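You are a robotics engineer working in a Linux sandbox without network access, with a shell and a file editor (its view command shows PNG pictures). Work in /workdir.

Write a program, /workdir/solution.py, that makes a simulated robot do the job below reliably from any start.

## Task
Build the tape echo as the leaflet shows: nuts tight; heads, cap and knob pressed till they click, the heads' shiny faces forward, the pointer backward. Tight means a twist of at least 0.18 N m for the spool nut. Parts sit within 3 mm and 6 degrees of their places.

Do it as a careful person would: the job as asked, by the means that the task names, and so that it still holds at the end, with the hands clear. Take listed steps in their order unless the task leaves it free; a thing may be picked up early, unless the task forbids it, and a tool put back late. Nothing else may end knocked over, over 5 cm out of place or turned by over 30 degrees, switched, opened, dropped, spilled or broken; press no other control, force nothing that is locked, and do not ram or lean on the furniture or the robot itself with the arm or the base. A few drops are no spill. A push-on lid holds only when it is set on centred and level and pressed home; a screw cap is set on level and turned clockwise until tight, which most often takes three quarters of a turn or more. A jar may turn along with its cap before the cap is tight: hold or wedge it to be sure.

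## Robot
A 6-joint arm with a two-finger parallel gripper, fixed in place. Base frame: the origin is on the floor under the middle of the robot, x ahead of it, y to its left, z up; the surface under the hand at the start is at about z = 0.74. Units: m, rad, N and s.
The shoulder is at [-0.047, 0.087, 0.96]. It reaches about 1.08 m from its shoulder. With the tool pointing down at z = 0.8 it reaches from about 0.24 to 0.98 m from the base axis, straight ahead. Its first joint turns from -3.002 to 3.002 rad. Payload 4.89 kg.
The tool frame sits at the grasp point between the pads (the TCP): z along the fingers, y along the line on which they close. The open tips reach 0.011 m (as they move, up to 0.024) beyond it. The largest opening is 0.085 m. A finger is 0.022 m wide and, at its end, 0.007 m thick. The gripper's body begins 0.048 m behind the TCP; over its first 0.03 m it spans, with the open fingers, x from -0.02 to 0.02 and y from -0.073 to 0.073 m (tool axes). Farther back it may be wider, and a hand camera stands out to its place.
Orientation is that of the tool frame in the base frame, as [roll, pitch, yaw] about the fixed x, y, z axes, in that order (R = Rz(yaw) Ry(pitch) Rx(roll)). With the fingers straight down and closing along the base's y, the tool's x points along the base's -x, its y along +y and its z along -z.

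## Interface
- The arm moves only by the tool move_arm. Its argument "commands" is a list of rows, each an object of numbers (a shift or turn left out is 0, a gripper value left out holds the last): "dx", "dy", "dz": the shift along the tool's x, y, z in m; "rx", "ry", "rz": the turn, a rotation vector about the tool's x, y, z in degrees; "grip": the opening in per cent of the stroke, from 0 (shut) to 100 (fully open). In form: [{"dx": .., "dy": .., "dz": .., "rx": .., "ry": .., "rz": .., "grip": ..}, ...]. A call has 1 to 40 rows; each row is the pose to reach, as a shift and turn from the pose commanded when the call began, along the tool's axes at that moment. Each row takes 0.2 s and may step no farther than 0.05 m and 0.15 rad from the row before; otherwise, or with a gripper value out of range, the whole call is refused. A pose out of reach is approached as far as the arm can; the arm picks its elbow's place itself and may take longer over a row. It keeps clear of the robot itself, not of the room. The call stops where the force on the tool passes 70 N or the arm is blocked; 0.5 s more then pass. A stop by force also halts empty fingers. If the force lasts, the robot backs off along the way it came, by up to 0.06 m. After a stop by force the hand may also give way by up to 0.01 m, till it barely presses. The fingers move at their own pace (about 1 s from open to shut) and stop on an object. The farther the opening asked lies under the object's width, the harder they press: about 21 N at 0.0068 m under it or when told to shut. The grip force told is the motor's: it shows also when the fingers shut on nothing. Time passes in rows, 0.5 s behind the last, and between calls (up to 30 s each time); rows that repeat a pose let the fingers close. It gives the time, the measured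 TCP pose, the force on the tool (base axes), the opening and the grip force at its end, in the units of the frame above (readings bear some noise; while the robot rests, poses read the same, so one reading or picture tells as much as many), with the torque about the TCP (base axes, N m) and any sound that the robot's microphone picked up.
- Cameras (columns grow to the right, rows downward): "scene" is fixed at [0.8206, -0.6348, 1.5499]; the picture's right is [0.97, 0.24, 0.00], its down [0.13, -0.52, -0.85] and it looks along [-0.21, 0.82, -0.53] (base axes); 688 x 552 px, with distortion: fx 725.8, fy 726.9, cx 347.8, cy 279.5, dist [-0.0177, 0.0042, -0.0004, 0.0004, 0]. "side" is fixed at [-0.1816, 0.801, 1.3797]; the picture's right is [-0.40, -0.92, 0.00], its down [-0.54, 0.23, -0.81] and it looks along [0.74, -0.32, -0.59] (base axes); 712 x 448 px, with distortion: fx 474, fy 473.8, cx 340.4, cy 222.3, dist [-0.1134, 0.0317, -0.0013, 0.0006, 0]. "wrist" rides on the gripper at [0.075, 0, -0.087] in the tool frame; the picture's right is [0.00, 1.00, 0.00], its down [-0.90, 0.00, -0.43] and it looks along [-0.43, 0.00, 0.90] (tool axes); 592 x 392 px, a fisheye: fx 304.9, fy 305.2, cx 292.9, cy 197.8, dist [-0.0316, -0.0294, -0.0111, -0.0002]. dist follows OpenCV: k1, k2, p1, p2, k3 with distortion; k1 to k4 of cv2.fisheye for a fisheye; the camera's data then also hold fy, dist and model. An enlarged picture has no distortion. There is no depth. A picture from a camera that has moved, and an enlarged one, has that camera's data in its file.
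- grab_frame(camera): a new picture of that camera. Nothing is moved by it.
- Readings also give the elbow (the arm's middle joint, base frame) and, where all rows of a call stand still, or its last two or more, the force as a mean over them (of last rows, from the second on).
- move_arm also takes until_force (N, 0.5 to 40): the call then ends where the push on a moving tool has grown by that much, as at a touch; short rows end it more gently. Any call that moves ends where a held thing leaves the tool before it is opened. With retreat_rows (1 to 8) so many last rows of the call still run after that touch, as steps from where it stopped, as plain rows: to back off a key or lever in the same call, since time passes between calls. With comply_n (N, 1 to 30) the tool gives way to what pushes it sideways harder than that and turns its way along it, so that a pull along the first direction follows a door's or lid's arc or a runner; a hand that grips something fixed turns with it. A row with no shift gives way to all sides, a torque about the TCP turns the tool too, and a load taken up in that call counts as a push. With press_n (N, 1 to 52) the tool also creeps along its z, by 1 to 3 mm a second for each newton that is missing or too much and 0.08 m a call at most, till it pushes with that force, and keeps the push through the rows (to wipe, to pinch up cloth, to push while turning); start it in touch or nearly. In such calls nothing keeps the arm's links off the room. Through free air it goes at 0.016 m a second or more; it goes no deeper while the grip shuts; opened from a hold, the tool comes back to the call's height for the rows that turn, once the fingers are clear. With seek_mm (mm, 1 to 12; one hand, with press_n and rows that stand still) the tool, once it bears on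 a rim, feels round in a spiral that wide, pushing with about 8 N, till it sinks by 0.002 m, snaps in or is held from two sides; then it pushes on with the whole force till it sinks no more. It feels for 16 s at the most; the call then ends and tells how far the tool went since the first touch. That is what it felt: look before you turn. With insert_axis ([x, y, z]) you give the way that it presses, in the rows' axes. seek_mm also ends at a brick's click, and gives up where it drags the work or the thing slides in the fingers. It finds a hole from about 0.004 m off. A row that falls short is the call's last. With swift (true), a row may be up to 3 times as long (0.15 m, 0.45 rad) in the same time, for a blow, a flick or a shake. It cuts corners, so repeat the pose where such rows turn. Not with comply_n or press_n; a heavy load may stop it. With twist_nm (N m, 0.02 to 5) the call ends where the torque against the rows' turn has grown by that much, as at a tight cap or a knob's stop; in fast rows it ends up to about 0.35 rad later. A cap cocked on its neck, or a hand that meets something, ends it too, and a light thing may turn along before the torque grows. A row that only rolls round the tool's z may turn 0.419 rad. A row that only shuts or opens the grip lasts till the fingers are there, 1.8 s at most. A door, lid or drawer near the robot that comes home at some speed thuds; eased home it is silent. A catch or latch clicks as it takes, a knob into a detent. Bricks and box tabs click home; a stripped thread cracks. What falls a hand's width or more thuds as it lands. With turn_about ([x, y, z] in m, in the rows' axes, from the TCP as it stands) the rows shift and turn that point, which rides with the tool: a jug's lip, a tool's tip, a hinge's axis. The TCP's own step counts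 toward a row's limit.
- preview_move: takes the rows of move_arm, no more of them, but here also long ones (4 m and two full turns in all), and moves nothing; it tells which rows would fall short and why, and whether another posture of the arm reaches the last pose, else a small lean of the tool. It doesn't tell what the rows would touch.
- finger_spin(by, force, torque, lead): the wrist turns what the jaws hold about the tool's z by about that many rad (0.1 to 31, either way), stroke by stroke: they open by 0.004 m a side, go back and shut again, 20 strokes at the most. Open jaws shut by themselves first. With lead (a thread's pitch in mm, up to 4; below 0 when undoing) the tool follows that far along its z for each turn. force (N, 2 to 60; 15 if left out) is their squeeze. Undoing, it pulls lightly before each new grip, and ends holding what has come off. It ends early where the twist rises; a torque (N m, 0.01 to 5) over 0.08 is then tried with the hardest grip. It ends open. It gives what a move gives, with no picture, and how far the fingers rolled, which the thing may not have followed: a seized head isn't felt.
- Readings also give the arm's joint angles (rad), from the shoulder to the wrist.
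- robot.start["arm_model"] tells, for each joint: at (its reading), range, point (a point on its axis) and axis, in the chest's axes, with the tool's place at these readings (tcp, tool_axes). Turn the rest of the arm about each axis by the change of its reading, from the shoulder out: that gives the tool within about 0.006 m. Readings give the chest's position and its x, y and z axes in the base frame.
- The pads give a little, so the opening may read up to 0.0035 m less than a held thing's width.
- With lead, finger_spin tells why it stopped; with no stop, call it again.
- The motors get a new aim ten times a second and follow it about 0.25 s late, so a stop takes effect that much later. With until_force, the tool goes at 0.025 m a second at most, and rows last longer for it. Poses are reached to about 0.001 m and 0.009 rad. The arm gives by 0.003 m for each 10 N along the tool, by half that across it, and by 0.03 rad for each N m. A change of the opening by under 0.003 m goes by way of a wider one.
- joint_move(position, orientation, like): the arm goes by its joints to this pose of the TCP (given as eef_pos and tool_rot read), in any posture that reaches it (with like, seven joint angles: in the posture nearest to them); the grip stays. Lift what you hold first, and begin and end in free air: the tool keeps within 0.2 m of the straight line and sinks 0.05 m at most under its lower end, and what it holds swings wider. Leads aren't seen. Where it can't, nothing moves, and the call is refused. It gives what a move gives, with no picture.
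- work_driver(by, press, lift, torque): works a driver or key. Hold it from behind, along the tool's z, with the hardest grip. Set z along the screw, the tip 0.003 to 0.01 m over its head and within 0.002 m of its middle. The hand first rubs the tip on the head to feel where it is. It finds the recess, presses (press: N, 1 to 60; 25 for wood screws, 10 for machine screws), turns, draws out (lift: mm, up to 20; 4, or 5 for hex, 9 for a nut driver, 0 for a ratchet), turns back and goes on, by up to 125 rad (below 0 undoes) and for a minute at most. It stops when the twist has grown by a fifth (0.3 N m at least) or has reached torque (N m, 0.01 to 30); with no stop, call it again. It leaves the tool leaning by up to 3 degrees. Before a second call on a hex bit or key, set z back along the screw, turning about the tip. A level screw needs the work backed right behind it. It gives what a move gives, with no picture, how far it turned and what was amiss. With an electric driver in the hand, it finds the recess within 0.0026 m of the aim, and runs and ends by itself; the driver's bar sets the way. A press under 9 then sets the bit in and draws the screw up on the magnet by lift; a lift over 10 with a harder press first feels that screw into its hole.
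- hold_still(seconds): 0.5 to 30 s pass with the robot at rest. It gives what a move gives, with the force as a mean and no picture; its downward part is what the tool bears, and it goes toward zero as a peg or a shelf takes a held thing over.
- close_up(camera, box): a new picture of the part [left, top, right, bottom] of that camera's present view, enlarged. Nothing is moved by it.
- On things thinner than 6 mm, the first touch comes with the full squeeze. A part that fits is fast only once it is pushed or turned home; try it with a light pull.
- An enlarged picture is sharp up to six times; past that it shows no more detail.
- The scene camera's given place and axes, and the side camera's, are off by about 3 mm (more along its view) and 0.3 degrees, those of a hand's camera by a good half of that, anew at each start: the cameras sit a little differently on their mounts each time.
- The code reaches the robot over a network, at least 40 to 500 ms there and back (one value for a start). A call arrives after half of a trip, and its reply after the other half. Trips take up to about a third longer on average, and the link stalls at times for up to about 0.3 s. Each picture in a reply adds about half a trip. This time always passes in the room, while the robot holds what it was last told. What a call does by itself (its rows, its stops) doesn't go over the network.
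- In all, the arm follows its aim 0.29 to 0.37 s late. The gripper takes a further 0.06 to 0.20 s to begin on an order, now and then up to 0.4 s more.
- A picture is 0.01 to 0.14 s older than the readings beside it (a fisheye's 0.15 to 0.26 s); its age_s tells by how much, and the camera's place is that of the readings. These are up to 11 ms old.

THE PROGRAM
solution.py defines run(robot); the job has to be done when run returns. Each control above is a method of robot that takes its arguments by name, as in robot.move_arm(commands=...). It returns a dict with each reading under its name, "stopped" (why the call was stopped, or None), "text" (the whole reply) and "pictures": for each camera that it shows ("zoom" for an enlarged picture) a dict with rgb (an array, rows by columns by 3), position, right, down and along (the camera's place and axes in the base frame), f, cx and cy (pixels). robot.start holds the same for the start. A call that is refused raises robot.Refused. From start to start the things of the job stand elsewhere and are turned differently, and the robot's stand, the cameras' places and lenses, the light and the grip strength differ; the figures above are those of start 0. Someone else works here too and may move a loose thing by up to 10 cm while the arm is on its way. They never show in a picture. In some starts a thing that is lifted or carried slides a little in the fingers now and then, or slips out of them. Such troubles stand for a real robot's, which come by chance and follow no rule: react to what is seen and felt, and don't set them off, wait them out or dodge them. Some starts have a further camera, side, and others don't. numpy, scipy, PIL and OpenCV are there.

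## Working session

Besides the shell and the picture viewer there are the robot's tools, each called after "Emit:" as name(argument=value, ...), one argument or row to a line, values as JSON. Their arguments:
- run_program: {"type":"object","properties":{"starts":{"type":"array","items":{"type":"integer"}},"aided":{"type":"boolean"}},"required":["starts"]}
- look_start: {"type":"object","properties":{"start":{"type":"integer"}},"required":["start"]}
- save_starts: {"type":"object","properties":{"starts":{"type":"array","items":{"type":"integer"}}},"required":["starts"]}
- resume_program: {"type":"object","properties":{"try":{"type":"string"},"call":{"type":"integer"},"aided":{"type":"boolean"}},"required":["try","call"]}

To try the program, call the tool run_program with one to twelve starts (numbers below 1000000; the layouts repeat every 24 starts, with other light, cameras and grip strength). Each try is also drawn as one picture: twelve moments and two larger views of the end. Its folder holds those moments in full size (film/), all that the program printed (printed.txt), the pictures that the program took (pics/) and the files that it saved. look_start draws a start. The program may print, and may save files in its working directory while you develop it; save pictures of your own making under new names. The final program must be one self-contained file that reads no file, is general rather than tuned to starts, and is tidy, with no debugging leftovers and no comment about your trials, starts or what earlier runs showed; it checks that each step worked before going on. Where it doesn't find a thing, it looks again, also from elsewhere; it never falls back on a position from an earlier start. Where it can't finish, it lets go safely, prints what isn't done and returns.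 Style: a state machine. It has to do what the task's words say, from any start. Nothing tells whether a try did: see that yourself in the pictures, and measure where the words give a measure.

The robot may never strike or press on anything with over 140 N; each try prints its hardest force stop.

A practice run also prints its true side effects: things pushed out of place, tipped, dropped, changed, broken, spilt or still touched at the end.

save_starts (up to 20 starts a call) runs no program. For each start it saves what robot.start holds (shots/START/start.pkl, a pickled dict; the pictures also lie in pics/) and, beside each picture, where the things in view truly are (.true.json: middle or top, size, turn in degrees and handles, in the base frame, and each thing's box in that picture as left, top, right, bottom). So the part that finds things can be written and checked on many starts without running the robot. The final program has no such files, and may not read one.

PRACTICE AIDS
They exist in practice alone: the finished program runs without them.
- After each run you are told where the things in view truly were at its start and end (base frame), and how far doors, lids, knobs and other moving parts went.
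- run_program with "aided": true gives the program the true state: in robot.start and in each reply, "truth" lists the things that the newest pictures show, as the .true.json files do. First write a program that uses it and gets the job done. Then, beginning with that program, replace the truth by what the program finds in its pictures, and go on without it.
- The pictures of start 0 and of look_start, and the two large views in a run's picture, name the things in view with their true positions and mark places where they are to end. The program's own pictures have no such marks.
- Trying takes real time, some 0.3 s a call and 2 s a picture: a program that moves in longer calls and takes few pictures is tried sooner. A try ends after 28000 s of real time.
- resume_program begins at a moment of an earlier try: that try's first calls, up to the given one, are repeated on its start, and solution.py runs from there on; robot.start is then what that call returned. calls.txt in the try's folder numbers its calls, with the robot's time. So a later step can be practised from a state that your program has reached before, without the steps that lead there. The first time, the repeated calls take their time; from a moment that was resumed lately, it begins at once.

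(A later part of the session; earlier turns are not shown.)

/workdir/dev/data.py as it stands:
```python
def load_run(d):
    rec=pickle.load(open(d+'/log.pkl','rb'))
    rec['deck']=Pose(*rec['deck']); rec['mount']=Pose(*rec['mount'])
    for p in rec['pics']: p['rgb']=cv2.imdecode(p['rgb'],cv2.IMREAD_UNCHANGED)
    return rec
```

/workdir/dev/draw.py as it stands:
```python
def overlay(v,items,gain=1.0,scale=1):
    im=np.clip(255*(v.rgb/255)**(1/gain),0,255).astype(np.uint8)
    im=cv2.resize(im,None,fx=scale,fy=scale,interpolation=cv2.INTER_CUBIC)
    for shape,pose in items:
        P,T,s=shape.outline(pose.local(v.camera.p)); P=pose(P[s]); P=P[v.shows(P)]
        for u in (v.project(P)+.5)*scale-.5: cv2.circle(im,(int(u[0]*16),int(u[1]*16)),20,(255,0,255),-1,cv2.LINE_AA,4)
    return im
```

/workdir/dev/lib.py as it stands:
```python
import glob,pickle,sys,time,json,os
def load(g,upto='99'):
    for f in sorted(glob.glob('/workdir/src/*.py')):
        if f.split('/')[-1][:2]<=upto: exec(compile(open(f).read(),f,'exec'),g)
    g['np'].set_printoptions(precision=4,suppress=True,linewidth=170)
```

```bash
cd /workdir; cat src/70_job.py
```

```text
# ---------------------------------------------------------------- the job

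# Looks at the deck's marks from all sides: (x, y) in mm, radius, distance and side.
DECK_LOOKS = [((-40, -30), 0.11, 0.27, (-0.7, 0, 1)), ((-40, -55), 0.06, 0.17, (-0.4, -0.4, 1)),
              ((-18, -50), 0.10, 0.25, (0, -1, 1)), ((0, -55), 0.06, 0.17, (0.5, -0.2, 1)),
              ((20, -30), 0.13, 0.30, (0.5, 0.1, 1))]
ROUND_THE_DECK = [(210, -40), (220, 110), (390, 120), (390, -40), (340, -190), (170, -190), (0, -180),
                  (-170, -190), (-340, -190), (-370, -40), (-370, 120), (-220, 110), (-210, -40)]
ELSEWHERE = [(-60, 0), (60, 0), *((x, -300) for x in range(-510, 511, 170)),
             *((x, y) for x in (-520, 520) for y in (-140, 0, 140))]
HOVER = 45 * MM
THREAD_PITCH, THREAD_LENGTH, TIGHT_TWIST = 1.0 * MM, 7 * MM, 0.24
MOST_VISITS = 12

State = enum.Enum("State", "FIND_DECK SURVEY CHOOSE SEARCH INSPECT PICK SET_DOWN CARRY INSERT SCREW PUSH CHECK "
                           "REVIEW RECOVER LET_GO END")


class Halted(Exception):
    """A move through free air was cut short, or there is no way for it."""


class Job:
    """The state machine. Each state is the method of its name and returns the next state."""

    def __init__(self, robot):
        self.robot, self.arm, self.world = robot, Arm(robot), None
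        self.mount, self.white = Pose(), np.zeros(3)
        self.todo, self.fitted = list(SEATS), {}
        self.visits = collections.Counter()
        self.seat = self.part = self.grasp = self.hold = self.seated = self.last_seen = None
        self.failed, self.rejected, self.fast = [], [], False

    def run(self):
        state = State.FIND_DECK
        while state is not State.END:
            self.visits[self.seat, state] += 1
            if self.visits[self.seat, state] > MOST_VISITS:
                state = State.LET_GO
            try:
                state = getattr(self, state.name.lower())()
            except (Halted, self.robot.Refused):
                state = State.END if state is State.LET_GO else State.RECOVER
        for seat in self.todo:
            print("Not done:", seat.name)

    # ------------------------------------------------------------ moving and looking

    def balls(self, opening=FULL_OPENING):
        """The hand and what it holds."""
        balls = hand_balls(min(self.arm.gap, opening))
        if self.hold is None:
            return balls
        points = self.hold(self.part.kind.shape.points[::4])
        return np.vstack([balls, np.c_[points, np.zeros(len(points))]])

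    def travel(self, goals, opening=None):
        """Goes to the first of the tool poses to which a way leads; gives its number, or None."""
        carried = None if self.hold is None else self.part
        for number, goal in enumerate(itertools.islice(goals, 10)):
            way = self.world.route(self.arm.aim, goal, self.balls(opening or FULL_OPENING), carried)
            if way:
                if not self.arm.follow(way, opening, rest=3):
                    raise Halted
                return number
        return None

    def withdraw(self, distance=STANDOFF, **options):
        """Takes the hand straight up or back along its fingers, whichever leaves more room."""
        aim, carried = self.arm.aim, None if self.hold is None else self.part
        ways = [unit(share * UP - (1 - share) * aim.R[:, 2]) for share in (1, 0.5, 0)]
        steps = np.linspace(0.1, 1, 10)[:, None] * distance
        rooms = [self.world.clearance(aim.p + steps * way, np.tile(aim.R, (len(steps), 1, 1)), self.balls(), carried)
                 for way in ways]
        best = np.argmax([min(room.min(), 3 * MM) + 0.01 * np.minimum(room, 3 * MM).mean() for room in rooms])
        if not self.arm.move(aim.moved(distance * ways[best]), 0.01, **options):
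            raise Halted

    def picture(self, point, radius, subject=None):
        """A view from where the camera is; all that is known to stand in its way is left out, but the subject."""
        view = View(self.arm.close_up(point, radius), self.mount, self.white)
        view.screens = [*self.world.fixtures()[:3], (finger_shape(self.arm.gap), self.arm.pose),
                        *((part.kind.shape, part.pose) for part in self.world.fitted if part is not subject)]
        return view

    def look(self, point, radius, distance, side, subject=None):
        """A list with the view of a point from a side (in the deck's frame); empty if the arm can't get there."""
        world = self.world
        goals = world.viewpoints(point, distance, world.deck.R @ side, self.arm.joints(), hand_balls(FULL_OPENING))
        return [] if self.travel(goals, FULL_OPENING) is None else [self.picture(point, radius, subject)]

    def far_views(self):
        """Yields whole pictures of the fixed cameras, then of the hand's camera as it turns on the spot."""
        def whole(camera):
            height, width = self.robot.start["pictures"][camera]["rgb"].shape[:2]
            return View(self.robot.close_up(camera=camera, box=[0, 0, width - 1, height - 1])["pictures"]["zoom"])

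        yield from map(whole, [camera for camera in self.robot.start["pictures"] if camera != "wrist"])
        kinematics = self.arm.kinematics
        for R in attitude(np.arange(0, 360, 45) * DEG, 30 * DEG):
            if kinematics.allows(kinematics.solve(self.arm.aim.p, R)):
                self.arm.follow(kinematics.sweep(self.arm.aim, Pose(self.arm.aim.p, R)), rest=3)
                yield whole("wrist")

    def take_stock(self, views, on_deck=False):
        """Adds parts in the views that are not yet known, or not known to lie there, to the loose ones."""
        world = self.world
        decoys = [part for part in self.rejected if sum(map(part.overlaps, self.rejected)) > 1]
        wanted = [seat.kind for seat in self.todo]
        for part in find_parts(wanted, views, world.deck, world.loose + world.fitted + decoys, on_deck):
            missing = sum(other.kind is part.kind for other in world.loose) < wanted.count(part.kind)
            solid = POSTS.distance(world.deck.local(part.pose(part.kind.hull))).min() > -2 * MM
            if solid and (missing or part.score > 0.5):
                world.loose.append(part)

    def measure_hold(self):
        """Brings the hold up to date with a picture and tells whether it is about what it was."""
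        kind, tool, old = self.part.kind, self.arm.pose, self.hold
        view = self.picture(tool(old(kind.shape.middle)), kind.shape.radius + 14 * MM)
        seen = in_hand(kind, tool, old, view)
        if seen.score > 0.2:
            self.hold = tool.inverse() @ seen.pose
        return norm(self.hold.p - old.p) < 3 * MM and kind.slant(self.hold.R, old.R) < 4 * DEG

    def holding(self):
        return self.hold is not None and self.arm.gap > self.arm.opening + 2.5 * MM

    def release(self, gap):
        self.arm.relax()
        self.part.pose, self.hold = self.arm.pose @ self.hold, None
        self.arm.grip(self.grasp.width + 2 * gap)

    def forget(self, place):
        """Drops the part in hand from the list of loose ones; it was last seen at a place."""
        self.world.loose = [part for part in self.world.loose if part is not self.part]
        self.last_seen = place

    def rise(self):
        """The height of the held part over its seat."""
        middle = self.part.kind.shape.middle
        return (self.arm.pose(self.hold(middle)) - self.seated(middle))[2]

    def over_seat(self, height, gap):
        """Upright tool poses on the seat's axis with the finger tips at a height over it, the roomiest first."""
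        world = self.world
        R = world.deck.R @ attitude(np.arange(0, 360, 10) * DEG, 0.0)
        p = np.tile(world.deck(self.seat.place.p) + (height + tip_depth(gap)) * UP, (len(R), 1))
        room = world.clearance(p, R, hand_balls(gap, 2 * MM))
        effort = np.abs(world.kinematics.solve(p, R) - self.arm.joints()).max(-1)
        return [Pose(p[i], R[i]) for i in np.argsort(0.1 * effort - 100 * np.minimum(room, 6 * MM)) if room[i] > -0.5]

    # ------------------------------------------------------------ the states

    def find_deck(self):
        """Finds the deck, and from its marks the true place and the colours of the hand's camera."""
        deck = next(filter(None, map(find_deck, self.far_views())), None)
        if deck is None:
            return State.LET_GO
        world = self.world = World(self.arm.kinematics, deck)
        views = self.look(world.at(-10, -10, 0), 0.16, 0.36, (0, -0.3, 1))
        world.deck = next(filter(None, map(find_deck, views)), deck)
        for place, radius, distance, side in DECK_LOOKS:
            views += self.look(world.at(*place, 0), radius, distance, side)
        if len(views) < 3:
            return State.FIND_DECK
        for view in views:
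            view.screens = view.screens[3:]
        reaches = np.array([5, 4, 3, 2, 1.2, 0.8, 0.6, 0.5]) * MM
        world.deck, mount = calibrate(DECK_MARKS, world.deck, self.mount, views, reaches)
        if support(DECK_MARKS, world.deck, views, 0.8 * MM)[0] < 0.3:
            return State.FIND_DECK
        plate = np.array([world.at(x, y, 0) for x in range(-120, 121, 8) for y in range(-80, 81, 8)])
        self.white = np.median(np.vstack([view.colours(plate)[view.shows(plate)] for view in views]), 0)
        self.mount, self.last_seen = mount, world.deck.p
        return State.SURVEY

    def survey(self):
        views = [view for place in ROUND_THE_DECK for view in self.look(self.world.at(*place, BOARD_Z), 0.135, 0.36, UP)]
        self.take_stock(views)
        return State.CHOOSE

    def choose(self):
        """Takes up the leaflet's next step."""
        if not self.todo:
            return State.REVIEW
        if self.seat is not self.todo[0]:
            self.seat, self.failed, self.rejected = self.todo[0], [], []
        parts = [part for part in self.world.loose if part.kind is self.seat.kind]
        if not parts:
            return State.SEARCH
        self.part = min(parts, key=lambda part: norm(part.middle() - self.world.deck.p))
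        return State.INSPECT

    def search(self):
        """Looks for a missing part where it was last seen, then all over the bench, then from other sides."""
        world = self.world
        points = np.array([self.last_seen] + [world.at(*place, 0) for place in ROUND_THE_DECK + ELSEWHERE])
        points[:, 2] = floor_under(world.deck, points)
        points = points[np.argsort(norm((points - self.last_seen)[:, :2]))]
        for side in ((0, 0, 1), (0.6, -0.5, 1), (-0.6, -0.5, 1)):
            for point in points:
                self.take_stock(self.look(point, 0.135, 0.34, side), on_deck=True)
                if any(part.kind is self.seat.kind for part in world.loose):
                    return State.CHOOSE
            self.rejected = []
        return State.LET_GO

    def inspect(self):
        """Looks closely at the part, from more sides as long as it isn't clear how it lies."""
        part, kind, deck = self.part, self.part.kind, self.world.deck
        first = heading(deck.local(self.world.kinematics.base) - deck.local(part.pose.p))
        views, best = [], None
        for angle, slope in ((0, 0.55), (2.1, 0.9), (-2.1, 0.9)):
            side = (slope * np.cos(first + angle), slope * np.sin(first + angle), 1)
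            views = self.look(part.middle(), kind.shape.radius + 22 * MM, 0.19, side) + views
            if not views:
                continue
            found = recognise([kind], views, part.middle(), deck, 0.8)
            found += refit(kind, part.pose, views, deck, kind.leans(part.pose.R))
            best = max(found, key=lambda other: other.weight, default=None)
            if best is None or best.score < 0.15:
                break
            rival = max([0] + [other.weight for other in found if kind.angle(other.pose.R, best.pose.R) > 20 * DEG])
            plain = kind.slant(best.pose.R, np.eye(3)) < 3 * DEG and kind is not COVER
            if best.score > 0.5 and best.weight > 1.08 * rival and (plain or len(views) > 1):
                break
        lost = best is None or best.score < BELIEVED
        if lost:
            self.forget(part.middle())
            self.rejected.append(part)
        else:
            part.pose = best.pose
        self.take_stock([self.picture(part.middle(), 0.1)])
        return State.CHOOSE if lost else State.PICK

    def pick(self):
        """Comes to the part, makes sure that it is still there, and takes it."""
        arm, world, part, kind = self.arm, self.world, self.part, self.part.kind
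        seat = self.seat if kind is self.seat.kind else None
        for grasp in itertools.islice(grasps(world, part, seat, arm.joints(), self.failed), 12):
            if self.travel([backed(grasp.tool)], grasp.opening) is not None:
                break
        else:
            others = [other for other in world.loose if other is not part]
            self.part = min(others, key=lambda other: norm(other.middle() - part.middle()), default=part)
            return State.INSPECT
        leaning = kind.leans(part.pose.R)
        view = self.picture(part.middle(), kind.shape.radius + 18 * MM)
        fresh = refit(kind, part.pose, [view], world.deck, leaning)
        if view.shows(part.pose(kind.hull[::20])).mean() > 0.5 and not (fresh and fresh[0].score > 0.2):
            return State.INSPECT
        shift = (fresh[0].middle() - part.middle()) * (1, 1, 0) if fresh and not leaning else np.zeros(3)
        part.pose, goal = part.pose.moved(shift), grasp.tool.moved(shift)
        if norm(shift) > 2.5 * MM:
            return State.PICK
        arm.settle(backed(goal), 0.9 * MM)
        if arm.follow(straight(arm.aim, backed(goal, 12 * MM), 5 * MM) + straight(backed(goal, 12 * MM), goal, 3 * MM),
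                      until_force=7):
            arm.settle(goal, 1.2 * MM)
        arm.relax()
        miss = goal.local(arm.pose.p)
        if norm(miss) < 3.5 * MM:
            arm.grip(0)
            if grasp.width - 3.5 * MM < arm.gap < grasp.opening - 2.5 * MM:
                self.grasp, self.hold = grasp, grasp.hold.moved(-miss * (1, 0, 1))
                self.withdraw()
                return State.CARRY if grasp.direct else State.SET_DOWN
            arm.grip(grasp.opening)
        self.failed.append(grasp)
        arm.move(backed(goal), 0.01)
        return State.INSPECT

    def set_down(self):
        """Stands the held part on a free spot, where it can be taken anew."""
        arm, world, part = self.arm, self.world, self.part
        places = resting_places(world, part, self.hold, self.grasp.width, arm.joints())
        number = self.travel(place.moved(25 * MM * UP) for place in places)
        if number is None or not self.holding():
            raise Halted
        if not self.measure_hold() and self.visits[self.seat, State.SET_DOWN] % 2:
            return State.SET_DOWN
        place = places[number]
        hull = place(self.hold(part.kind.hull))
        place = place.moved((floor_under(world.deck, hull) - hull[:, 2]).max() * UP)
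        arm.move(place.moved(-3 * MM * UP), 2 * MM, until_force=5)
        if not self.holding():
            raise Halted
        if arm.pose.p[2] > place.p[2] + 7 * MM:
            world.loose.append(Part(part.kind, place @ self.hold))
            self.withdraw()
            return State.SET_DOWN
        self.release(6 * MM)
        arm.move(backed(arm.aim), 0.01)
        return State.INSPECT if part.kind is self.seat.kind else State.CHOOSE

    def carry(self):
        """Brings the part over its post and sees how it lies in the fingers."""
        poses = seatings(self.world, self.seat, self.part, self.hold, self.grasp.width, self.arm.joints())
        lift = (HOVER - self.seat.place.p[2]) * UP
        steep = abs(self.hold.R[2, 2]) < np.cos(20 * DEG) or self.visits[self.seat, State.CARRY] % 4 == 0
        number = None if steep else self.travel((pose @ self.hold.inverse()).moved(lift) for pose in poses)
        if not self.holding():
            raise Halted
        if number is None:
            return State.SET_DOWN
        self.seated = poses[number]
        return State.INSERT if self.measure_hold() else State.CARRY

    def insert(self):
        """Lowers the part over its post, feeling for the hole if it must, and presses it home."""
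        arm, seat = self.arm, self.seat
        goal = self.seated @ self.hold.inverse()
        above = goal.moved((seat.entry + 4 * MM) * UP)
        low = seat.entry - 3 * MM if seat.screws else 3 * MM
        arm.heard, smooth = "", True
        if arm.move(above, 5 * MM, until_force=7):
            arm.settle(above, np.array([0.5, 0.5, 1.5]) * MM)
        for _ in range(3):
            arm.move(goal.moved(-3 * MM * UP), 2 * MM, until_force=8)
            if not self.holding():
                raise Halted
            if self.rise() < low:
                break
            smooth = False
            if self.rise() > seat.entry - 2.5 * MM:
                arm.press(10, seek_mm=4, insert_axis=(-UP @ arm.aim.R).tolist())
            else:
                arm.press(10)
            goal = Pose((*arm.pose.p[:2], goal.p[2]), goal.R)
        if not smooth:
            arm.follow([], rest=2)
            self.measure_hold()
        if self.rise() > low:
            self.withdraw(seat.entry + 12 * MM - self.rise())
            return State.CARRY
        for force in (14, 22):
            if seat.clicks and "snap" not in arm.heard:
                arm.press(force)
        self.fast = not (seat.clicks or seat.screws) or "snap" in arm.heard
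        self.release(4 * MM)
        self.forget(self.part.middle())
        if seat.screws:
            return State.SCREW
        self.withdraw(opening=FULL_OPENING, rest=3)
        return State.CHECK

    def screw(self):
        """Runs the nut down stroke by stroke, and tightens it."""
        arm, world = self.arm, self.world
        width = 2 * NUT.shape.cylinders[:, 0].max()
        lowest = world.deck(self.seat.place.p) + (4 * MM + tip_depth(width)) * UP
        rise = min(THREAD_LENGTH, (self.part.pose.p - world.deck(self.seat.place.p))[2])
        upright = swing(arm.aim.R[:, 2], -UP) @ arm.aim.R
        arm.move(Pose(lowest + rise * UP, upright), 3 * MM, until_force=7)
        for _ in range(12):
            arm.roll(-2.9 - arm.joints()[5])
            arm.settle(Pose(lowest + max(rise, 0) * UP, arm.aim.R), np.array([0.8, 0.8, 1.5]) * MM)
            arm.grip(0)
            if abs(arm.gap - width) > 3.5 * MM:
                break
            free = arm.roll(5.8, twist_nm=0.12)
            if not free:
                break
            arm.grip(width + 8 * MM)
            rise -= THREAD_PITCH * 5.8 / (2 * np.pi)
        self.fast = self.tighten(width)
        arm.grip(width + 8 * MM)
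        self.withdraw(opening=FULL_OPENING, rest=3)
        return State.CHECK

    def tighten(self, width):
        return True

    def push(self):
        """Pushes the part down with the finger tips, astride its post."""
        arm, seat = self.arm, self.seat
        gap = 0.0 if seat.clicks else 9 * MM
        poses = self.over_seat(seat.kind.shape.bounds[1][2], gap)
        number = self.travel((pose.moved((seat.entry + 15 * MM) * UP) for pose in poses), gap + 1e-6)
        if number is None:
            raise Halted
        arm.move(poses[number].moved(-3 * MM * UP), 2 * MM, until_force=8)
        arm.press(35 if seat.clicks else 12)
        self.fast = True
        self.withdraw(opening=FULL_OPENING, rest=3)
        return State.CHECK

    def check(self):
        """Looks whether the part sits in its place, from another side too if it seems not to."""
        world, seat, kind = self.world, self.seat, self.seat.kind
        home = world.deck @ seat.place
        middle, radius = home(kind.shape.middle), kind.shape.radius + 20 * MM
        views = [self.picture(middle, radius)]
        for side in ((0.5, -0.6, 1), (-0.5, -0.6, 1), None):
            seen = on_post(seat, world.deck, views)
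            rise, angle = (seen.pose.p - home.p)[2], kind.angle(seen.pose.R, home.R)
            placed = seen.score > 0.3 and abs(rise) < 1.8 * MM and angle < 4 * DEG
            if placed or side is None:
                break
            views += self.look(middle, radius, 0.19, side)
        if placed and self.fast:
            self.fitted[seat] = Part(kind, home)
            self.todo.remove(seat)
            world.fitted = list(self.fitted.values())
            world.loose = [part for part in world.loose if any(part.kind is other.kind for other in self.todo)]
            return State.CHOOSE
        if seen.score < 0.3:
            self.last_seen = middle
            return State.CHOOSE
        self.part = seen
        if angle < 4 * DEG and rise < seat.entry - 2 * MM and not seat.screws and self.visits[seat, State.PUSH] < 2:
            return State.PUSH
        world.loose.append(seen)
        return State.PICK

    def review(self):
        """Leaves the hand clear of the finished deck."""
        self.look(self.world.at(0, 0, 10), 0.16, 0.36, (0, -0.5, 1))
        return State.END

    def recover(self):
        """Gets the hand free after a stop, and sees whether it has lost its part."""
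        arm = self.arm
        arm.follow([], rest=2)
        if self.world is None or self.last_seen is None:
            return State.FIND_DECK
        dropped = self.hold is not None and not self.holding()
        if dropped:
            self.forget(arm.pose(self.hold.p))
            self.hold, self.fast = None, False
        if self.world.clearance(arm.aim.p[None], arm.aim.R[None], self.balls())[0] < 0.02:
            self.withdraw(0.03, until_force=15)
        if self.hold is not None:
            return State.CARRY if self.grasp.direct else State.SET_DOWN
        return State.SURVEY if self.seat is None else State.CHOOSE

    def let_go(self):
        """Gives up: stands down what the hand holds, and takes the hand away."""
        for _ in range(3):
            if self.holding():
                self.set_down()
        if self.world is not None:
            self.travel([self.world.raised(self.arm.aim, 0.2, 0.05)])
        return State.END


def run(robot):
    Job(robot).run()
```

```bash
cd /workdir; cat dev/hooks.py; echo ------; cat dev/exp.py; echo ------; cat dev/hand_data.py; echo -----; cat /tmp/hand2.py; echo -----; cat dev/build.sh dev/two.sh dev/replay.py; ls runs
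```

```text
# ======== practice-only logging
import pickle, time, traceback
class Log:
    f=None; pk=None; job=None; truth={}; t0=time.time(); n=0; state=''; t=0
def say(*a):
    if Log.f is None: Log.f=open('log.txt','w')
    print(*a,file=Log.f,flush=True)
def keep(**d):
    if Log.pk is None: Log.pk=open('log.pkl','wb')
    pickle.dump(d,Log.pk); Log.pk.flush()
def PP(p): return None if p is None else (p.p,p.R)
def mm(v,n=1): return np.round(np.asarray(v)*1000,n).tolist()
def show(part):
    w=Log.job.world; m=part.middle(); s='%s sc %.2f w %.3f at %s tilt %.1f yaw %.1f'%(part.kind.name,part.score,part.weight,mm(w.deck.local(m)),part.pose.tilt()/DEG,heading(w.deck.R.T@part.pose.R[:,0])/DEG)
    T=[t for t in Log.truth if t['name']==part.kind.name]
    if T:
        t=min(T,key=lambda t:norm(m-t['centre'])); s+=' | err %s true tilt %s yaw %.0f'%(mm(m-t['centre']),t['tilt'],wrap(t['yaw']*DEG-heading(w.deck.R[:,0]))/DEG)
    return s
class Spy:
    def __init__(s,robot): s.r=robot; s.start=robot.start; s.Refused=robot.Refused
    def __getattr__(s,name):
        def call(**kw):
            try: r=getattr(s.r,name)(**kw)
            except s.Refused as e: say('    REFUSED',name,e); print('REFUSED',Log.state,str(e)[:200]); raise
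            if r.get('truth'): Log.truth=r['truth']
            if 'eef_pos' in r:
                Log.t=r['t']; w=Log.job.world; p=np.array(r['eef_pos']); o={k:(len(v) if k=='commands' else np.round(v,2).tolist()) for k,v in kw.items()}
                extra=[l[:110] for l in r['text'].split('\n') if not l.startswith(('joint','elbow','chest','truth','tool_rot','eef','ft_f','torque','finger_gap','gripper','t:','mean force'))]
                say('    %.1f'%r['t'],name[:5],*['%s=%s'%(k[:5],v) for k,v in o.items()],'->',mm(w.deck.local(p) if w else p),'F',r.get('mean force',r['ft_force']),'Tz',r['torque'][2],'gap %.1f'%(r['finger_gap']*1000),'g',r['gripper_force'],'q6 %.2f'%r['joint angles'][6],' | '.join(extra))
            elif 'zoom' in r['pictures']: Log.pic=r['pictures']['zoom']
            return r
        return call
def _wrap(owner,name,after):
    f=owner[name] if isinstance(owner,dict) else getattr(owner,name)
    def g(*a,**k):
        r=f(*a,**k); after(r,*a,**k); return r
    owner.__setitem__(name,g) if isinstance(owner,dict) else setattr(owner,name,g)
def _pic(view,job,point,radius,*a,**k):
    Log.n+=1; view.n=Log.n; w=job.world
    keep(what='pic',n=Log.n,state=Log.state,t=Log.t,pic=dict(Log.pic,rgb=cv2.imencode('.jpg',Log.pic['rgb'],[cv2.IMWRITE_JPEG_QUALITY,97])[1]),tool=PP(job.arm.pose),gap=job.arm.gap,mount=PP(job.mount),white=job.white,deck=PP(w.deck),point=point,truth=Log.truth,
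         hold=PP(job.hold),part=job.part and (job.part.kind.name,PP(job.part.pose)),seat=job.seat and SEATS.index(job.seat),loose=[(p.kind.name,PP(p.pose)) for p in w.loose],fitted=[(p.kind.name,PP(p.pose)) for p in w.fitted])
    say('    picture',Log.n)
def _res(tag,part):
    say('  ',tag,show(part)); keep(what='fit',n=Log.n,tag=tag,kind=part.kind.name,pose=PP(part.pose),score=part.score)
_wrap(Job,'picture',_pic)
_wrap(globals(),'find_parts',lambda r,*a,**k:[_res('found',p) for p in r])
_wrap(globals(),'on_post',lambda r,*a,**k:_res('on_post',r))
def _hand(r,kind,tool,hold,view):
    _res('in_hand',r); h=tool.inverse()@r.pose; say('     change',mm(h(kind.shape.middle)-hold(kind.shape.middle)),(turn_of(h.R@hold.R.T)/DEG).round(1).tolist())
_wrap(globals(),'in_hand',_hand)
def _rec(r,kinds,*a):
    if Log.state.startswith('INSPECT') and a[-1]==0.8: [_res('recognise',p) for p in r[:2]]
_wrap(globals(),'recognise',_rec)
_wrap(globals(),'refit',lambda r,*a:[_res('fresh',p) for p in r[:1] if Log.state.startswith('PICK')])
_wrap(globals(),'calibrate',lambda r,*a:say('   calibrated',r[0].p.round(4),heading(r[0].R[:,0])/DEG,mm(r[1].p),mm(turn_of(r[1].R)),[round(support(DECK_MARKS,r[0],[v],.8*MM)[0],2) for v in a[3]]))
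def _grasps(f):
    def g(world,part,*a,**k):
        for x in f(world,part,*a,**k):
            say('   grasp direct',x.direct,'tool tilt %.0f'%(np.arccos(min(1,-x.tool.R[2,2]))/DEG),'tip',mm(x.hold.inverse()(UP*tip_depth(x.width))),'width',mm(x.width),'open',mm(x.opening),'goal',mm(world.deck.local(x.tool.p))); yield x
    return g
grasps=_grasps(grasps)
def run(robot):
    job=Log.job=Job(Spy(robot)); trace=[]
    for st in State:
        if st is not State.END:
            def wrapped(f=getattr(job,st.name.lower()),st=st):
                Log.state='%s %s'%(st.name,job.seat.kind.name if job.seat else ''); say(Log.state,'[real %.0f s, robot %.0f s]'%(time.time()-Log.t0,Log.t))
                if st is State.CHOOSE: trace.append('|')
                else: trace.append(st.name[:3].lower() if st.name in 'INSPECT PICK CARRY INSERT CHECK'.split() else st.name)
                return f()
            setattr(job,st.name.lower(),wrapped)
    if 'prepare' in globals(): prepare(job,robot)
    try: job.run()
    except Exception: print(traceback.format_exc()[-900:]); say(traceback.format_exc())
    print(' '.join(trace).replace('ins pic car ins che','.').replace(' | ',' ')[-700:],'real %.0f s'%(time.time()-Log.t0))
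------
def prepare(job,robot):
    job.todo=[SEATS[10],SEATS[12],SEATS[11],SEATS[13]]
    count=[0]
    def tighten(width):
        arm=job.arm; R=job.robot; count[0]+=1; home=job.world.deck(job.seat.place.p); last=[None,0]
        def yaw(tag):
            arm.close_up(home,0.02)
            t=min([t for t in Log.truth if t['name']=='spool nut'],key=lambda t:norm(home-t['centre']))
            if last[0] is not None: last[1]+=(last[0]-t['yaw']+180)%360-180
            last[0]=t['yaw']; say('NUT',count[0],tag,'turned',last[1],'stop' if arm.stopped else '-','q6 %.2f'%arm.joints()[5],'g',arm.squeeze,'heard',arm.heard)
        def fresh(q=-2.9):
            arm.grip(width+8*MM); arm.roll(q-arm.joints()[5]); arm.grip(0)
        def slow(T):
            fresh(-1.5); ok=arm.roll(1.15,0.03,twist_nm=T); yaw('twist %.2f'%T); return not ok
        def fspin(T):
            arm.grip(width+8*MM); arm.roll(-1.5-arm.joints()[5])
            r=R.finger_spin(by=2.0,force=40,torque=T,lead=0.1); arm._read(r); arm.aim=arm.pose; arm.opening=arm.gap; yaw('spin %.2f'%T)
        yaw('start')
        if count[0]==1:
            miss=0
            for T in (0.10,0.14,0.17,0.20,0.23,0.26,0.30,0.35):
                miss+=not slow(T)
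                if miss==2: break
            fresh(); arm.roll(3.9,0.1); yaw('medium')
            for i in range(2): fresh(); arm.roll(5.8); yaw('fast')
            fspin(0.3)
        else:
            fspin(0.19); fspin(0.22)
            for i in range(3): fresh(); arm.roll(5.8); yaw('fast')
            for T in (0.18,0.21,0.24,0.3):
                if not slow(T): break
        arm.grip(width+4*MM)
        return True
    job.tighten=tighten
------
exec(open('/workdir/dev/replay.py').read())
def hand_cases(pattern=('017','019')):
    for run in sorted(sum((glob.glob('/workdir/runs/%s*'%p) for p in pattern),[])):
        L=load_log(run.split('/')[-1]); P={d['n']:d for d in L if d['what']=='pic'}; last=None
        for f in L:
            if f['what']=='fit' and f['tag']=='fresh': last=None
            if f['what']=='fit' and f['tag']=='in_hand':
                v=view_of(P[f['n']]); k=BYNAME[f['kind']]; tool=Pose(*v.d['tool']); hold=last=last or Pose(*v.d['hold'])
                m=(tool@hold)(k.shape.middle); t=min([t for t in v.d['truth'] if t['name']==k.name],key=lambda t:norm(m-t['centre']))
                yield run[-9:],f['n'],k,v,tool,hold,tool.local(t['centre'])-hold(k.shape.middle),t
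-----
exec(open('/workdir/dev/hand_data.py').read())
out=collections.defaultdict(list)
for run,n,k,v,tool,hold,tr,t in hand_cases():
    ray=unit(hold(k.shape.middle)-CAMERA.p); perp=np.cross([0,1,0],ray)
    start=(tool@hold).moved(tool.R@(tr*(1,0,1)))
    st=np.array([0.1,1,0.1,100,3,.3 if k is KNOB else 100])
    c=[Part(k,fit(k.shape,start.moved(tool.R@ray*a*MM),[v],np.r_[3*MM,REACHES,.7*MM],st,tool.R),[v]) for a in (0,4)]
    p=max(c,key=lambda p:p.score); d=tool.local(p.middle())-hold(k.shape.middle)
    out[k.name].append('%s/%d(%.1f %.1f y%.1f p%.1f s%.2f|%.1f %.1f)'%(run.split('t')[-1],n,d@ray/MM,d@perp/MM,d[1]/MM,(turn_of(p.pose.R@start.R.T)@tool.R)[1]/DEG,p.score,tr@ray/MM,tr@perp/MM))
for k,r in out.items(): print(k,'\n   ',' '.join(r))
-----
cd /workdir; cat src/*.py "$@" > solution.py; python3 -c "import ast;ast.parse(open('solution.py').read())"; wc -l solution.py; date
export OMP_NUM_THREADS=1 OPENBLAS_NUM_THREADS=1; (timeout 550 python3 $1 0 > /tmp/o0 2>&1 & timeout 550 python3 $1 1 > /tmp/o1 2>&1; wait); cat /tmp/o0 /tmp/o1
python3 -c "
import cv2,numpy as np; cv2.imwrite('/tmp/o.png',np.vstack([cv2.imread('/tmp/o0.png'),cv2.imread('/tmp/o1.png')]))" 2>/dev/null
# views from the log.pkl of hooks.py runs
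exec(open('/workdir/dev/det.py').read())
from pics import load as load_log
def view_of(d):
    pic=dict(d['pic'],rgb=cv2.imdecode(d['pic']['rgb'],1)); v=View(pic,Pose(*d['mount']),d['white']); deck=Pose(*d['deck'])
    v.screens=[(BENCH,deck),(POSTS,deck),(LEAFLET,deck@LEAFLET_FOOT),(finger_shape(d['gap']),Pose(*d['tool']))]+[(BYNAME[n].shape,Pose(*p)) for n,p in d['fitted']]
    v.d=d; v.deck=deck
    return v
003_start0
004_start0
005_start0
006_start0
007_start0
008_start0
009_start0
010_start1
010_start15
010_start17
010_start2
010_start9
011_start0
012_start0
012_start1
012_start2
012_start3
012_start4
012_start5
013_start0
013_start14
013_start2
013_start20
014_start0
014_start14
014_start2
014_start20
015_start1
015_start12
015_start15
015_start17
015_start23
015_start5
015_start6
015_start9
016_start0
017_start0
017_start17
017_start2
017_start9
018_start1
018_start10
018_start11
018_start12
018_start13
018_start14
018_start3
018_start4
018_start5
018_start6
018_start7
018_start8
019_start14
019_start6
019_start7
019_start8
```

```bash
cd /workdir; cat dev/mock.py; echo -----; cat dev/survey_test.py; echo -----; cat dev/close_test.py
```

```text
# kinematic stand-in for the robot with truth-fed vision: exercises the state machine only
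exec(open('/workdir/dev/layouts.py').read())
class Mock:
    class Refused(Exception): pass
    def __init__(s,n,slip=0,shove=0,seed=0):
        s.w,_,s.start=layout(n); s.parts=s.w.loose; s.rng=np.random.default_rng(seed+n); s.slip,s.shove=slip,shove
        s.cmd=Pose(s.start['eef_pos'],Rotation.from_euler('xyz',s.start['tool_rot']).as_matrix()); s.gap=s.want=.085; s.held=None; s.calls=s.rows=s.pics=0; s.hits=[]; s.clicked=set(); s.state=''; s.turned={}
    def reply(s,stopped=None,heard=None):
        return {'eef_pos':s.cmd.p+s.rng.normal(0,.0002,3),'tool_rot':Rotation.from_matrix(s.cmd.R).as_euler('xyz'),'ft_force':[0,0,0],'torque':[0,0,0],'finger_gap':s.gap,'gripper_force':0,'stopped':stopped,'heard':heard,'text':'','t':0}
    def seat_of(s,part):
        for seat in SEATS:
            if seat.kind is part.kind and norm((s.w.deck(seat.place.p)-part.middle())[:2])<.002 and part.kind.slant(part.pose.R,np.eye(3))<5*DEG: return seat
    def low(s,part):
        seat=s.seat_of(part); h=part.pose(part.kind.hull)
        if seat: return h[:,2].min()-s.w.deck(seat.place.p)[2]-(max(0,.007-s.turned.get(part,0)/6283) if seat.screws else 0)
        return (h[:,2]-floor_under(s.w.deck,h)).min()
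    def drop(s,part,wild=False):
        k=part.kind; mid=part.middle()
        if not s.seat_of(part):
            if wild:
                for _ in range(500):
                    m=mid+np.r_[s.rng.normal(0,.05,2),0]; ring=m+np.array(circle(k.shape.radius/MM+3,0))*MM
                    R=spin(s.rng.uniform(0,6.3))@k.rests[s.rng.integers(len(k.rests))]
                    if np.ptp(floor_under(s.w.deck,ring))==0 and on_bench(s.w.deck,ring-UP*(m[2]-.76),0).all() and all(o is part or norm((o.middle()-m)[:2])>o.kind.shape.radius+k.shape.radius for o in s.parts) and POSTS.distance(s.w.deck.local(m)*(1,1,0)+.003*UP)>k.shape.radius: break
                mid=m
            else:
                R=part.pose.R; up=R[2]; i=np.abs(up*(1,1,1.3)).argmax(); a=R[:,i]*np.sign(up[i])
                if len(k.shape.cylinders) and i!=2: a=unit(UP-R[:,2]*R[2,2])
                R=swing(a,UP)@R
            part.pose=Pose(mid-R@k.shape.middle,R)
        part.pose=part.pose.moved(-UP*s.low(part)); s.held=None
    def move_arm(s,commands,until_force=None,press_n=None,twist_nm=None,**kw):
        s.calls+=1; base=prev=s.cmd; poses=[]; assert 1<=len(commands)<=40
        for r in commands:
            p=base@Pose([r.get(k,0) for k in('dx','dy','dz')],turn([r.get(k,0)*DEG for k in('rx','ry','rz')])); d=prev.inverse()@p; rv=turn_of(d.R)
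            assert norm(d.p)<=.05 and norm(rv)<=(.419 if norm(d.p)<1e-6 and norm(rv[:2])<1e-5 else .15),('step',s.state,d.p,rv)
            poses.append(p); prev=p
        heard=None
        for r,p in zip(commands,poses):
            s.rows+=1
            if not np.isfinite(s.w.kinematics.solve(p.p,p.R)).all(): s.hits.append((s.state,'reach')); return s.reply('out of reach')
            last=s.cmd; s.cmd=p; s.want=r.get('grip',s.want/.00085)*.00085
            if s.held and s.want>s.gap: s.drop(s.held)
            if not s.held:
                for part in s.parts:
                    h=p.local(part.pose(part.kind.hull)); i=(np.abs(h[:,0])<.011)&(h[:,2]<tip_depth(s.gap)-.0005)&(h[:,2]>-.015)&(np.abs(h[:,1])<s.gap/2+.001)
                    if i.any() and s.want<np.ptp(h[i,1]) and s.want<s.gap:
                        s.held=part; s.gap=np.ptp(h[i,1]); s.hold=(p.inverse()@part.pose).moved([0,-(h[i,1].max()+h[i,1].min())/2,0]); break
                else: s.gap=s.want
            if s.held:
                s.held.pose=p@s.hold; low=s.low(s.held); seat=s.seat_of(s.held)
                if twist_nm and seat:
                    s.turned[s.held]=s.turned.get(s.held,0)+turn_of(last.R.T@p.R)[2]
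                    if s.turned[s.held]>44: return s.reply('twist')
                elif low<-.0005 and p.p[2]<last.p[2]-1e-4:
                    s.cmd=p.moved(-low*UP); s.held.pose=s.cmd@s.hold
                    if not until_force: s.hits.append((s.state,'held part down',round(low*1000,1)))
                    return s.reply('force','snap' if seat and seat.clicks else None)
                if low>.01 and s.rng.random()<s.slip: part=s.held; s.drop(part,True); s.gap=s.want; print('   mock: slip',part.kind.name,(s.w.deck.local(part.middle())/MM).round(),round(part.pose.tilt()/DEG)); return s.reply('left the tool')
            b=hand_balls(s.gap); room=s.w.room(p(b[:,:3])[None],b[:,3],s.held)[0]
            if room<-.0012: s.hits.append((s.state,round(room*1000,1)))
            if not s.held and s.rng.random()<s.shove:
                part=min([o for o in s.parts if not s.seat_of(o)],key=lambda o:norm(o.middle()-p.p),default=None)
                if part and norm(part.middle()-p.p)>.1: s.drop(part,True); print('   mock: moved',part.kind.name,(s.w.deck.local(part.middle())/MM).round(),round(part.pose.tilt()/DEG))
        return s.reply()
    def close_up(s,camera,box):
        s.pics+=1; cam=s.cmd@CAMERA; lens=s.start['pictures']['wrist']; c=(np.array(box[:2])+box[2:])/2-(lens['cx'],lens['cy']); th=norm(c)/305
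        R=cam.R@swing(UP,np.r_[np.sin(th)*unit(c),np.cos(th)]); f=20/np.tan(max(box[2]-box[0],box[3]-box[1])/610)
        return {'pictures':{'zoom':dict(rgb=np.zeros((40,40,3),'u1'),position=cam.p,right=R[:,0],down=R[:,1],along=R[:,2],f=f,cx=20,cy=20)}}
    def hold_still(s,seconds): s.calls+=1; return s.reply()
    def finger_spin(s,**kw):
        s.calls+=1
        if s.held: s.drop(s.held)
        s.gap=s.want=.034; return s.reply('twist')
def copy(part):
    p=Part(part.kind,part.pose); p.score=p.weight=.7; return p
def visible(part,views): return any(v.shows(part.pose(part.kind.hull[::20]),0).mean()>.5 for v in views)
def play(n,**kw):
    m=Mock(n,**kw); G=globals()
    G['find_deck']=lambda v:m.w.deck; G['calibrate']=lambda sh,pose,mount,*a:(pose,mount); G['support']=lambda *a:(1,1)
    G['find_parts']=lambda wanted,views,deck,known=(),on_deck=False:[copy(p) for p in m.parts if p.kind in wanted and visible(p,views) and not any(map(p.overlaps,known)) and (on_deck or p.middle()[2]<deck.p[2])]
    G['recognise']=lambda kinds,views,point,deck,e:[copy(p) for p in m.parts if p.kind in kinds and norm(p.middle()-point)<p.kind.shape.radius]
    G['refit']=lambda kind,pose,views,deck,l:[copy(p) for p in m.parts if p.kind is kind and norm(p.middle()-pose(kind.shape.middle))<.004]
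    G['in_hand']=lambda kind,tool,hold,view:copy(m.held) if m.held else Part(kind,tool@hold)
    G['on_post']=lambda seat,deck,views:next((copy(p) for p in m.parts if m.seat_of(p) is seat),Part(seat.kind,deck@seat.place))
    job=Job(m); trace=[]
    for st in State:
        if st is not State.END:
            def wrapped(f=getattr(job,st.name.lower()),st=st):
                m.state=(job.seat and job.seat.kind.name,st.name); trace.append(st.name[:5]); return f()
            setattr(job,st.name.lower(),wrapped)
    t0=time.time(); job.run()
    ok=sum(bool(m.seat_of(p)) and abs(m.low(p))<.001 and p.kind.angle(p.pose.R,m.w.deck.R)<6*DEG for p in m.parts)
    print(n,'seated',ok,'calls',m.calls,'rows',m.rows,'pics',m.pics,'cpu %.0f'%(time.time()-t0),dict(collections.Counter(trace)) if ok<15 or os.environ.get('V') else '','HITS' if m.hits else '',m.hits[:4]); sys.stdout.flush()
    if ok<15: print(' '.join(trace[-60:]))
NS=[int(a) for a in os.environ.get('NS','').split()] or list(range(24))
for n in NS[int(sys.argv[1])::2]: play(n,slip=float(os.environ.get('SLIP',0)),shove=float(os.environ.get('SHOVE',0)),seed=int(os.environ.get('SEED',0)))
-----
exec(open('/workdir/dev/det.py').read())
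for d in RUNS[int(sys.argv[1])::2]:
    rec=setup(d); deck=rec['deck']; T=rec['truth0']
    vs=[p['view'] for p in rec['pics'] if p['tag']=='survey']
    t0=time.time(); F=find_parts(KIT,vs,deck)
    C=np.array([t['centre'] for t in T])
    print(d[-8:],len(F),round(time.time()-t0,1),'scores',' '.join('%.2f'%s for s in sorted(f.score for f in F)))
    for f in F:
        t=T[norm(C-f.middle()).argmin()]; e=err(f,t)
        if t['name']!=f.kind.name or e[0]>4 or e[1]>4 or e[2]>4: print('    ',f.kind.name,'%.2f'%f.score,'truth',t['name'],t['tilt'],np.round(e,1))
    for t in T:
        if not any(norm(f.middle()-t['centre'])<0.01 for f in F): print('     MISSED',t['name'],t['tilt'])
    sys.stdout.flush()
-----
exec(open('/workdir/dev/det.py').read())
rng=np.random.default_rng(0); ims=[]; E={}
for d in RUNS[int(sys.argv[1])::2]:
    rec=setup(d); deck=rec['deck']
    for t in rec['truth0']:
        vs=[p['view'] for p in rec['pics'] if p['tag']=='close' and p['truth'] is t]
        if not vs: continue
        k=BYNAME[t['name']]; t0=time.time()
        F=recognise([k],vs,np.array(t['centre'])+rng.normal(0,0.002,3),deck,0.8)
        if not F: print(d[-7:],k.name,'NONE'); continue
        f=F[0]; e=err(f,t); riv=max([g.weight for g in F if k.angle(g.pose.R,f.pose.R)>20*DEG],default=0)/f.weight
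        E.setdefault(k.name,[]).append([f.score,riv,*e,*((f.middle()-t['centre'])*1000),time.time()-t0])
        if e[0]>3.8 or e[1]>3 or e[2]>3 or f.score<0.4 or riv>0.9:
            print(d[-7:],k.name,t['tilt'],'score %.2f rival %.2f'%(f.score,riv),np.round(e,1)); ims.append(overlay(vs[0],[(k.shape,f.pose)],1.5))
for n,e in E.items(): print(n.ljust(15),np.median(e,0).round(2),'min score %.2f'%np.min(e,0)[0])
mont(ims,6,300,'/tmp/o%s.png'%sys.argv[1])
```

```bash
cd /workdir; cat dev/det.py | head -40; python3 /tmp/hand2.py
```

```text
import sys; sys.path.insert(0,'/workdir/dev')
from lib import *; load(globals()); exec(open('/workdir/dev/data.py').read()); exec(open('/workdir/dev/draw.py').read()); from mont import mont
KINDS=[ERASE,RECORD,PLAY,COVER,ROLLER,SLEEVE,PINCH,CAP,FULL_SPOOL,EMPTY_SPOOL,NUT,KNOB]
KIT=[s.kind for s in SEATS]
BYNAME={k.name:k for k in KINDS}
RUNS=sorted(glob.glob('/workdir/runs/014*')+glob.glob('/workdir/runs/015*'))
def setup(d):
    rec=load_run(d); deck=rec['deck']
    g=np.stack(np.meshgrid(np.arange(-120,121,8),np.arange(-80,81,8),0),-1).reshape(-1,3)*MM
    vs=[View(p,rec['mount']) for p in rec['pics'] if p['tag']=='deck']
    white=np.median(np.vstack([v.colours(deck(g))[v.shows(deck(g))] for v in vs]),0)
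    for p in rec['pics']:
        v=p['view']=View(p,rec['mount'],white)
        v.screens=[(BENCH,deck),(LEAFLET,deck@LEAFLET_FOOT),(finger_shape(p['gap']),Pose(*p['tool']))]
    return rec
def err(f,t):
    tl=f.pose.tilt()/DEG
    if len(f.kind.same)>1 and f.kind.round: tl=min(tl,180-tl); tt=min(t['tilt'],180-t['tilt'])
    else: tt=t['tilt']
    y=0
    if not f.kind.round and not (f.kind is KNOB and t['tilt']>60):
        y=wrap(heading(f.pose.R[:,0])-t['yaw']*DEG)
        if f.kind is COVER: y=wrap(2*y)/2
        if abs(f.pose.R[2,0])>0.9: y=0
    return norm(f.middle()-t['centre'])*1000,abs(tl-tt),abs(y/DEG)
full spool 
    0/24(1.0 0.5 y0.8 p0.2 s0.85|-0.2 0.3) 0/25(0.9 0.5 y0.5 p-0.0 s0.79|-0.5 -0.3) 17/98(0.1 0.1 y1.1 p-0.0 s0.89|-0.7 -0.4) 2/81(0.5 0.0 y-0.9 p-0.1 s0.89|-0.7 -0.5) 9/23(0.6 -0.0 y-0.3 p-0.3 s0.90|-1.3 -0.5) 14/23(1.1 0.2 y0.1 p-0.3 s0.89|-0.4 -0.0) 6/23(1.1 0.8 y0.9 p-0.3 s0.88|0.4 0.4) 7/23(1.3 0.3 y0.0 p-0.1 s0.90|-0.7 0.1) 8/23(1.4 0.6 y-0.7 p-0.3 s0.86|-0.2 0.3)
empty spool 
    0/30(1.6 0.9 y-0.2 p-0.2 s0.84|0.7 1.0) 17/103(1.4 0.2 y1.1 p-0.3 s0.83|0.3 -0.5) 2/86(-1.1 -1.2 y-0.3 p-0.0 s0.89|-2.1 -1.9) 9/28(0.8 -0.1 y-0.1 p-0.3 s0.88|-0.8 -0.6) 14/33(0.6 -0.0 y-0.4 p-0.3 s0.86|-0.4 -0.3) 14/34(0.6 0.2 y-0.3 p-0.4 s0.82|-1.3 -0.4) 6/34(0.9 -0.2 y-1.0 p-0.1 s0.80|0.0 -0.0) 7/33(0.4 0.6 y0.8 p-0.0 s0.81|-0.8 0.3) 8/42(1.1 0.2 y0.1 p-0.1 s0.85|-0.7 1.1)
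spool nut 
    0/35(0.3 -0.0 y-0.3 p0.1 s0.82|-0.2 -0.0) 0/40(1.9 -0.0 y0.3 p-0.7 s0.82|-0.6 0.3) 0/44(0.5 -0.1 y0.5 p0.2 s0.83|-0.1 -0.7) 17/108(-0.5 0.6 y0.7 p0.0 s0.85|-1.1 -0.3) 17/113(0.5 0.3 y0.3 p0.1 s0.72|0.1 -1.4) 2/91(-0.1 0.1 y-0.7 p0.1 s0.80|-0.3 -0.2) 2/96(0.6 0.0 y0.1 p-0.2 s0.78|-1.7 -0.0) 9/33(0.1 -0.1 y0.1 p-0.1 s0.87|-0.8 -0.6) 9/38(0.3 -0.4 y-0.0 p0.3 s0.88|-0.7 -0.3) 14/28(0.3 -0.2 y-0.5 p0.2 s0.82|-0.4 -1.0) 14/39(0.2 0.2 y-0.5 p0.3 s0.85|-0.6 0.4) 6/29(0.2 0.1 y-0.0 p0.1 s0.85|0.7 -0.6) 6/40(1.6 0.3 y1.0 p-0.6 s0.79|-0.1 1.3) 7/28(0.4 -0.1 y-0.5 p0.2 s0.86|-0.1 -0.0) 7/42(0.1 0.7 y0.6 p0.1 s0.68|-0.3 -0.1) 8/36(0.1 -0.4 y-0.3 p0.3 s0.86|-0.1 0.3) 8/52(0.2 0.4 y-0.8 p-0.8 s0.72|0.1 -0.2) 8/56(0.5 -0.3 y-0.0 p0.2 s0.75|0.1 0.1)
speed knob 
    0/49(2.8 -0.5 y0.0 p0.7 s0.72|-0.1 -0.1) 17/118(1.3 -0.5 y0.2 p0.4 s0.71|0.4 -1.2) 2/102(5.5 -0.6 y-0.2 p-0.6 s0.52|1.3 -0.6) 2/106(2.0 -0.1 y0.0 p0.4 s0.77|-0.6 -0.2) 9/43(0.5 0.7 y0.5 p0.0 s0.78|-0.9 -0.9)
erase head 
    0/55(2.4 -0.6 y-0.2 p1.5 s0.82|-0.1 -0.1) 0/59(3.1 -0.6 y-0.0 p0.3 s0.76|-0.9 0.0) 17/23(4.2 -0.5 y0.4 p0.4 s0.80|0.3 -0.8) 17/24(4.2 -0.6 y0.2 p0.3 s0.72|0.2 -0.5) 17/25(3.6 -0.6 y0.3 p1.1 s0.63|0.4 -0.9) 17/26(3.8 -0.4 y0.4 p0.2 s0.75|-0.4 -0.7) 17/27(3.8 -0.7 y0.1 p0.7 s0.62|0.6 -1.1) 17/28(2.8 -0.8 y-0.1 p0.8 s0.81|-0.2 -1.4) 17/32(-0.2 -0.1 y-0.0 p-0.3 s0.77|-0.3 -1.0) 2/23(2.5 0.1 y-0.8 p0.7 s0.73|-1.0 -0.1) 9/48(2.7 -0.0 y-0.3 p0.3 s0.81|-1.0 -1.2)
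record head 
    0/64(4.1 -0.7 y0.2 p-0.0 s0.69|-0.1 -0.4) 17/38(5.7 -0.0 y0.2 p-1.0 s0.84|1.2 -1.0) 17/39(5.5 0.1 y0.2 p-0.8 s0.84|0.6 -1.2) 17/43(2.6 1.2 y0.2 p0.3 s0.66|-1.0 -0.7) 2/28(2.6 -0.1 y-0.1 p0.7 s0.84|-0.8 -1.0) 9/53(3.0 0.2 y-0.7 p0.4 s0.72|-0.9 -0.5) 9/54(2.7 0.3 y-0.7 p0.4 s0.67|-1.1 -0.3)
play head 
    0/69(2.7 -0.5 y0.2 p0.2 s0.74|-0.7 -0.7) 0/70(0.9 -0.5 y0.3 p0.3 s0.74|-0.7 -1.1) 17/48(5.0 2.5 y0.1 p0.7 s0.56|1.4 1.1) 17/49(4.8 2.4 y0.1 p0.4 s0.71|1.2 1.4) 17/50(1.9 2.2 y0.1 p0.7 s0.34|1.4 1.6) 17/51(2.7 2.5 y0.4 p0.1 s0.72|1.8 1.2) 17/52(4.8 2.8 y0.3 p1.2 s0.44|1.6 1.5) 2/33(3.0 0.4 y-0.3 p0.5 s0.66|-0.7 0.5) 9/59(2.8 0.3 y-0.8 p0.1 s0.77|-0.5 -0.4)
head cover 
    0/76(3.4 1.6 y0.4 p0.2 s0.66|-0.3 1.1) 0/77(3.6 1.6 y0.3 p0.1 s0.66|-0.2 1.2) 17/58(2.6 1.9 y0.5 p0.2 s0.63|-1.7 1.1) 17/59(3.2 2.2 y0.5 p0.2 s0.64|-1.4 1.3) 2/39(2.9 0.5 y-0.5 p0.1 s0.66|-0.6 0.3) 2/40(2.8 0.9 y-0.9 p0.1 s0.71|-0.7 -0.1) 9/65(2.0 0.9 y-0.4 p0.1 s0.74|-1.0 0.4)
guide roller 
    0/82(0.8 0.2 y-0.4 p0.3 s0.32|-0.2 0.3) 0/87(0.3 0.6 y0.2 p0.0 s0.54|0.0 0.2) 0/92(1.0 -0.5 y-0.1 p0.2 s0.53|0.1 -0.1) 17/64(1.2 0.1 y0.6 p-0.1 s0.36|-0.8 -1.2) 17/69(1.5 -0.8 y1.0 p-0.2 s0.38|0.6 -1.8) 17/74(1.6 -0.2 y0.8 p-0.1 s0.48|-0.3 -0.8) 2/46(-1.6 -1.5 y-0.1 p0.7 s0.22|-2.7 -1.6) 2/51(-0.3 0.6 y-0.9 p-1.2 s0.44|-0.9 -0.1) 2/56(1.0 -0.1 y0.2 p0.0 s0.30|-0.9 -0.5) 9/70(0.5 -0.1 y0.5 p-0.0 s0.39|-0.8 -0.3) 9/76(0.9 0.2 y0.3 p0.3 s0.76|0.3 -0.9) 9/80(1.4 0.2 y0.3 p-0.1 s0.50|-0.6 0.2) 9/85(-0.1 0.8 y-0.6 p-0.0 s0.70|-0.8 0.6) 9/89(1.3 -0.2 y0.3 p-0.1 s0.43|-1.0 -0.7)
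capstan sleeve 
    0/97(-0.4 0.7 y-0.4 p0.1 s0.79|-1.0 0.5) 17/79(0.6 0.2 y0.9 p-0.1 s0.69|-0.2 -0.5) 2/62(0.1 -0.1 y-1.2 p-0.1 s0.73|-0.5 -0.2) 2/66(1.4 -0.3 y-0.5 p0.0 s0.69|-1.4 0.0) 9/94(-0.1 -0.4 y-0.4 p-0.3 s0.69|-0.9 -0.7)
pinch roller 
    0/102(1.7 -0.1 y-0.3 p0.1 s0.82|0.8 -0.3) 17/84(2.3 -0.1 y1.1 p-0.4 s0.84|0.3 -1.1) 17/88(1.0 0.5 y0.7 p-0.3 s0.79|0.1 -1.4) 2/71(0.3 -0.1 y0.0 p-0.2 s0.84|-1.0 -0.7) 9/99(0.5 0.0 y0.5 p-0.4 s0.83|-0.8 -0.6)
roller cap 
    0/107(2.7 0.5 y-0.3 p0.0 s0.64|-0.9 -0.8) 17/93(3.2 0.6 y0.8 p-0.3 s0.69|-0.7 -1.6) 2/76(1.8 -0.1 y-0.3 p-0.2 s0.63|-1.7 -1.3) 9/104(2.2 -0.0 y-0.2 p-0.1 s0.75|-1.6 -0.4)
```

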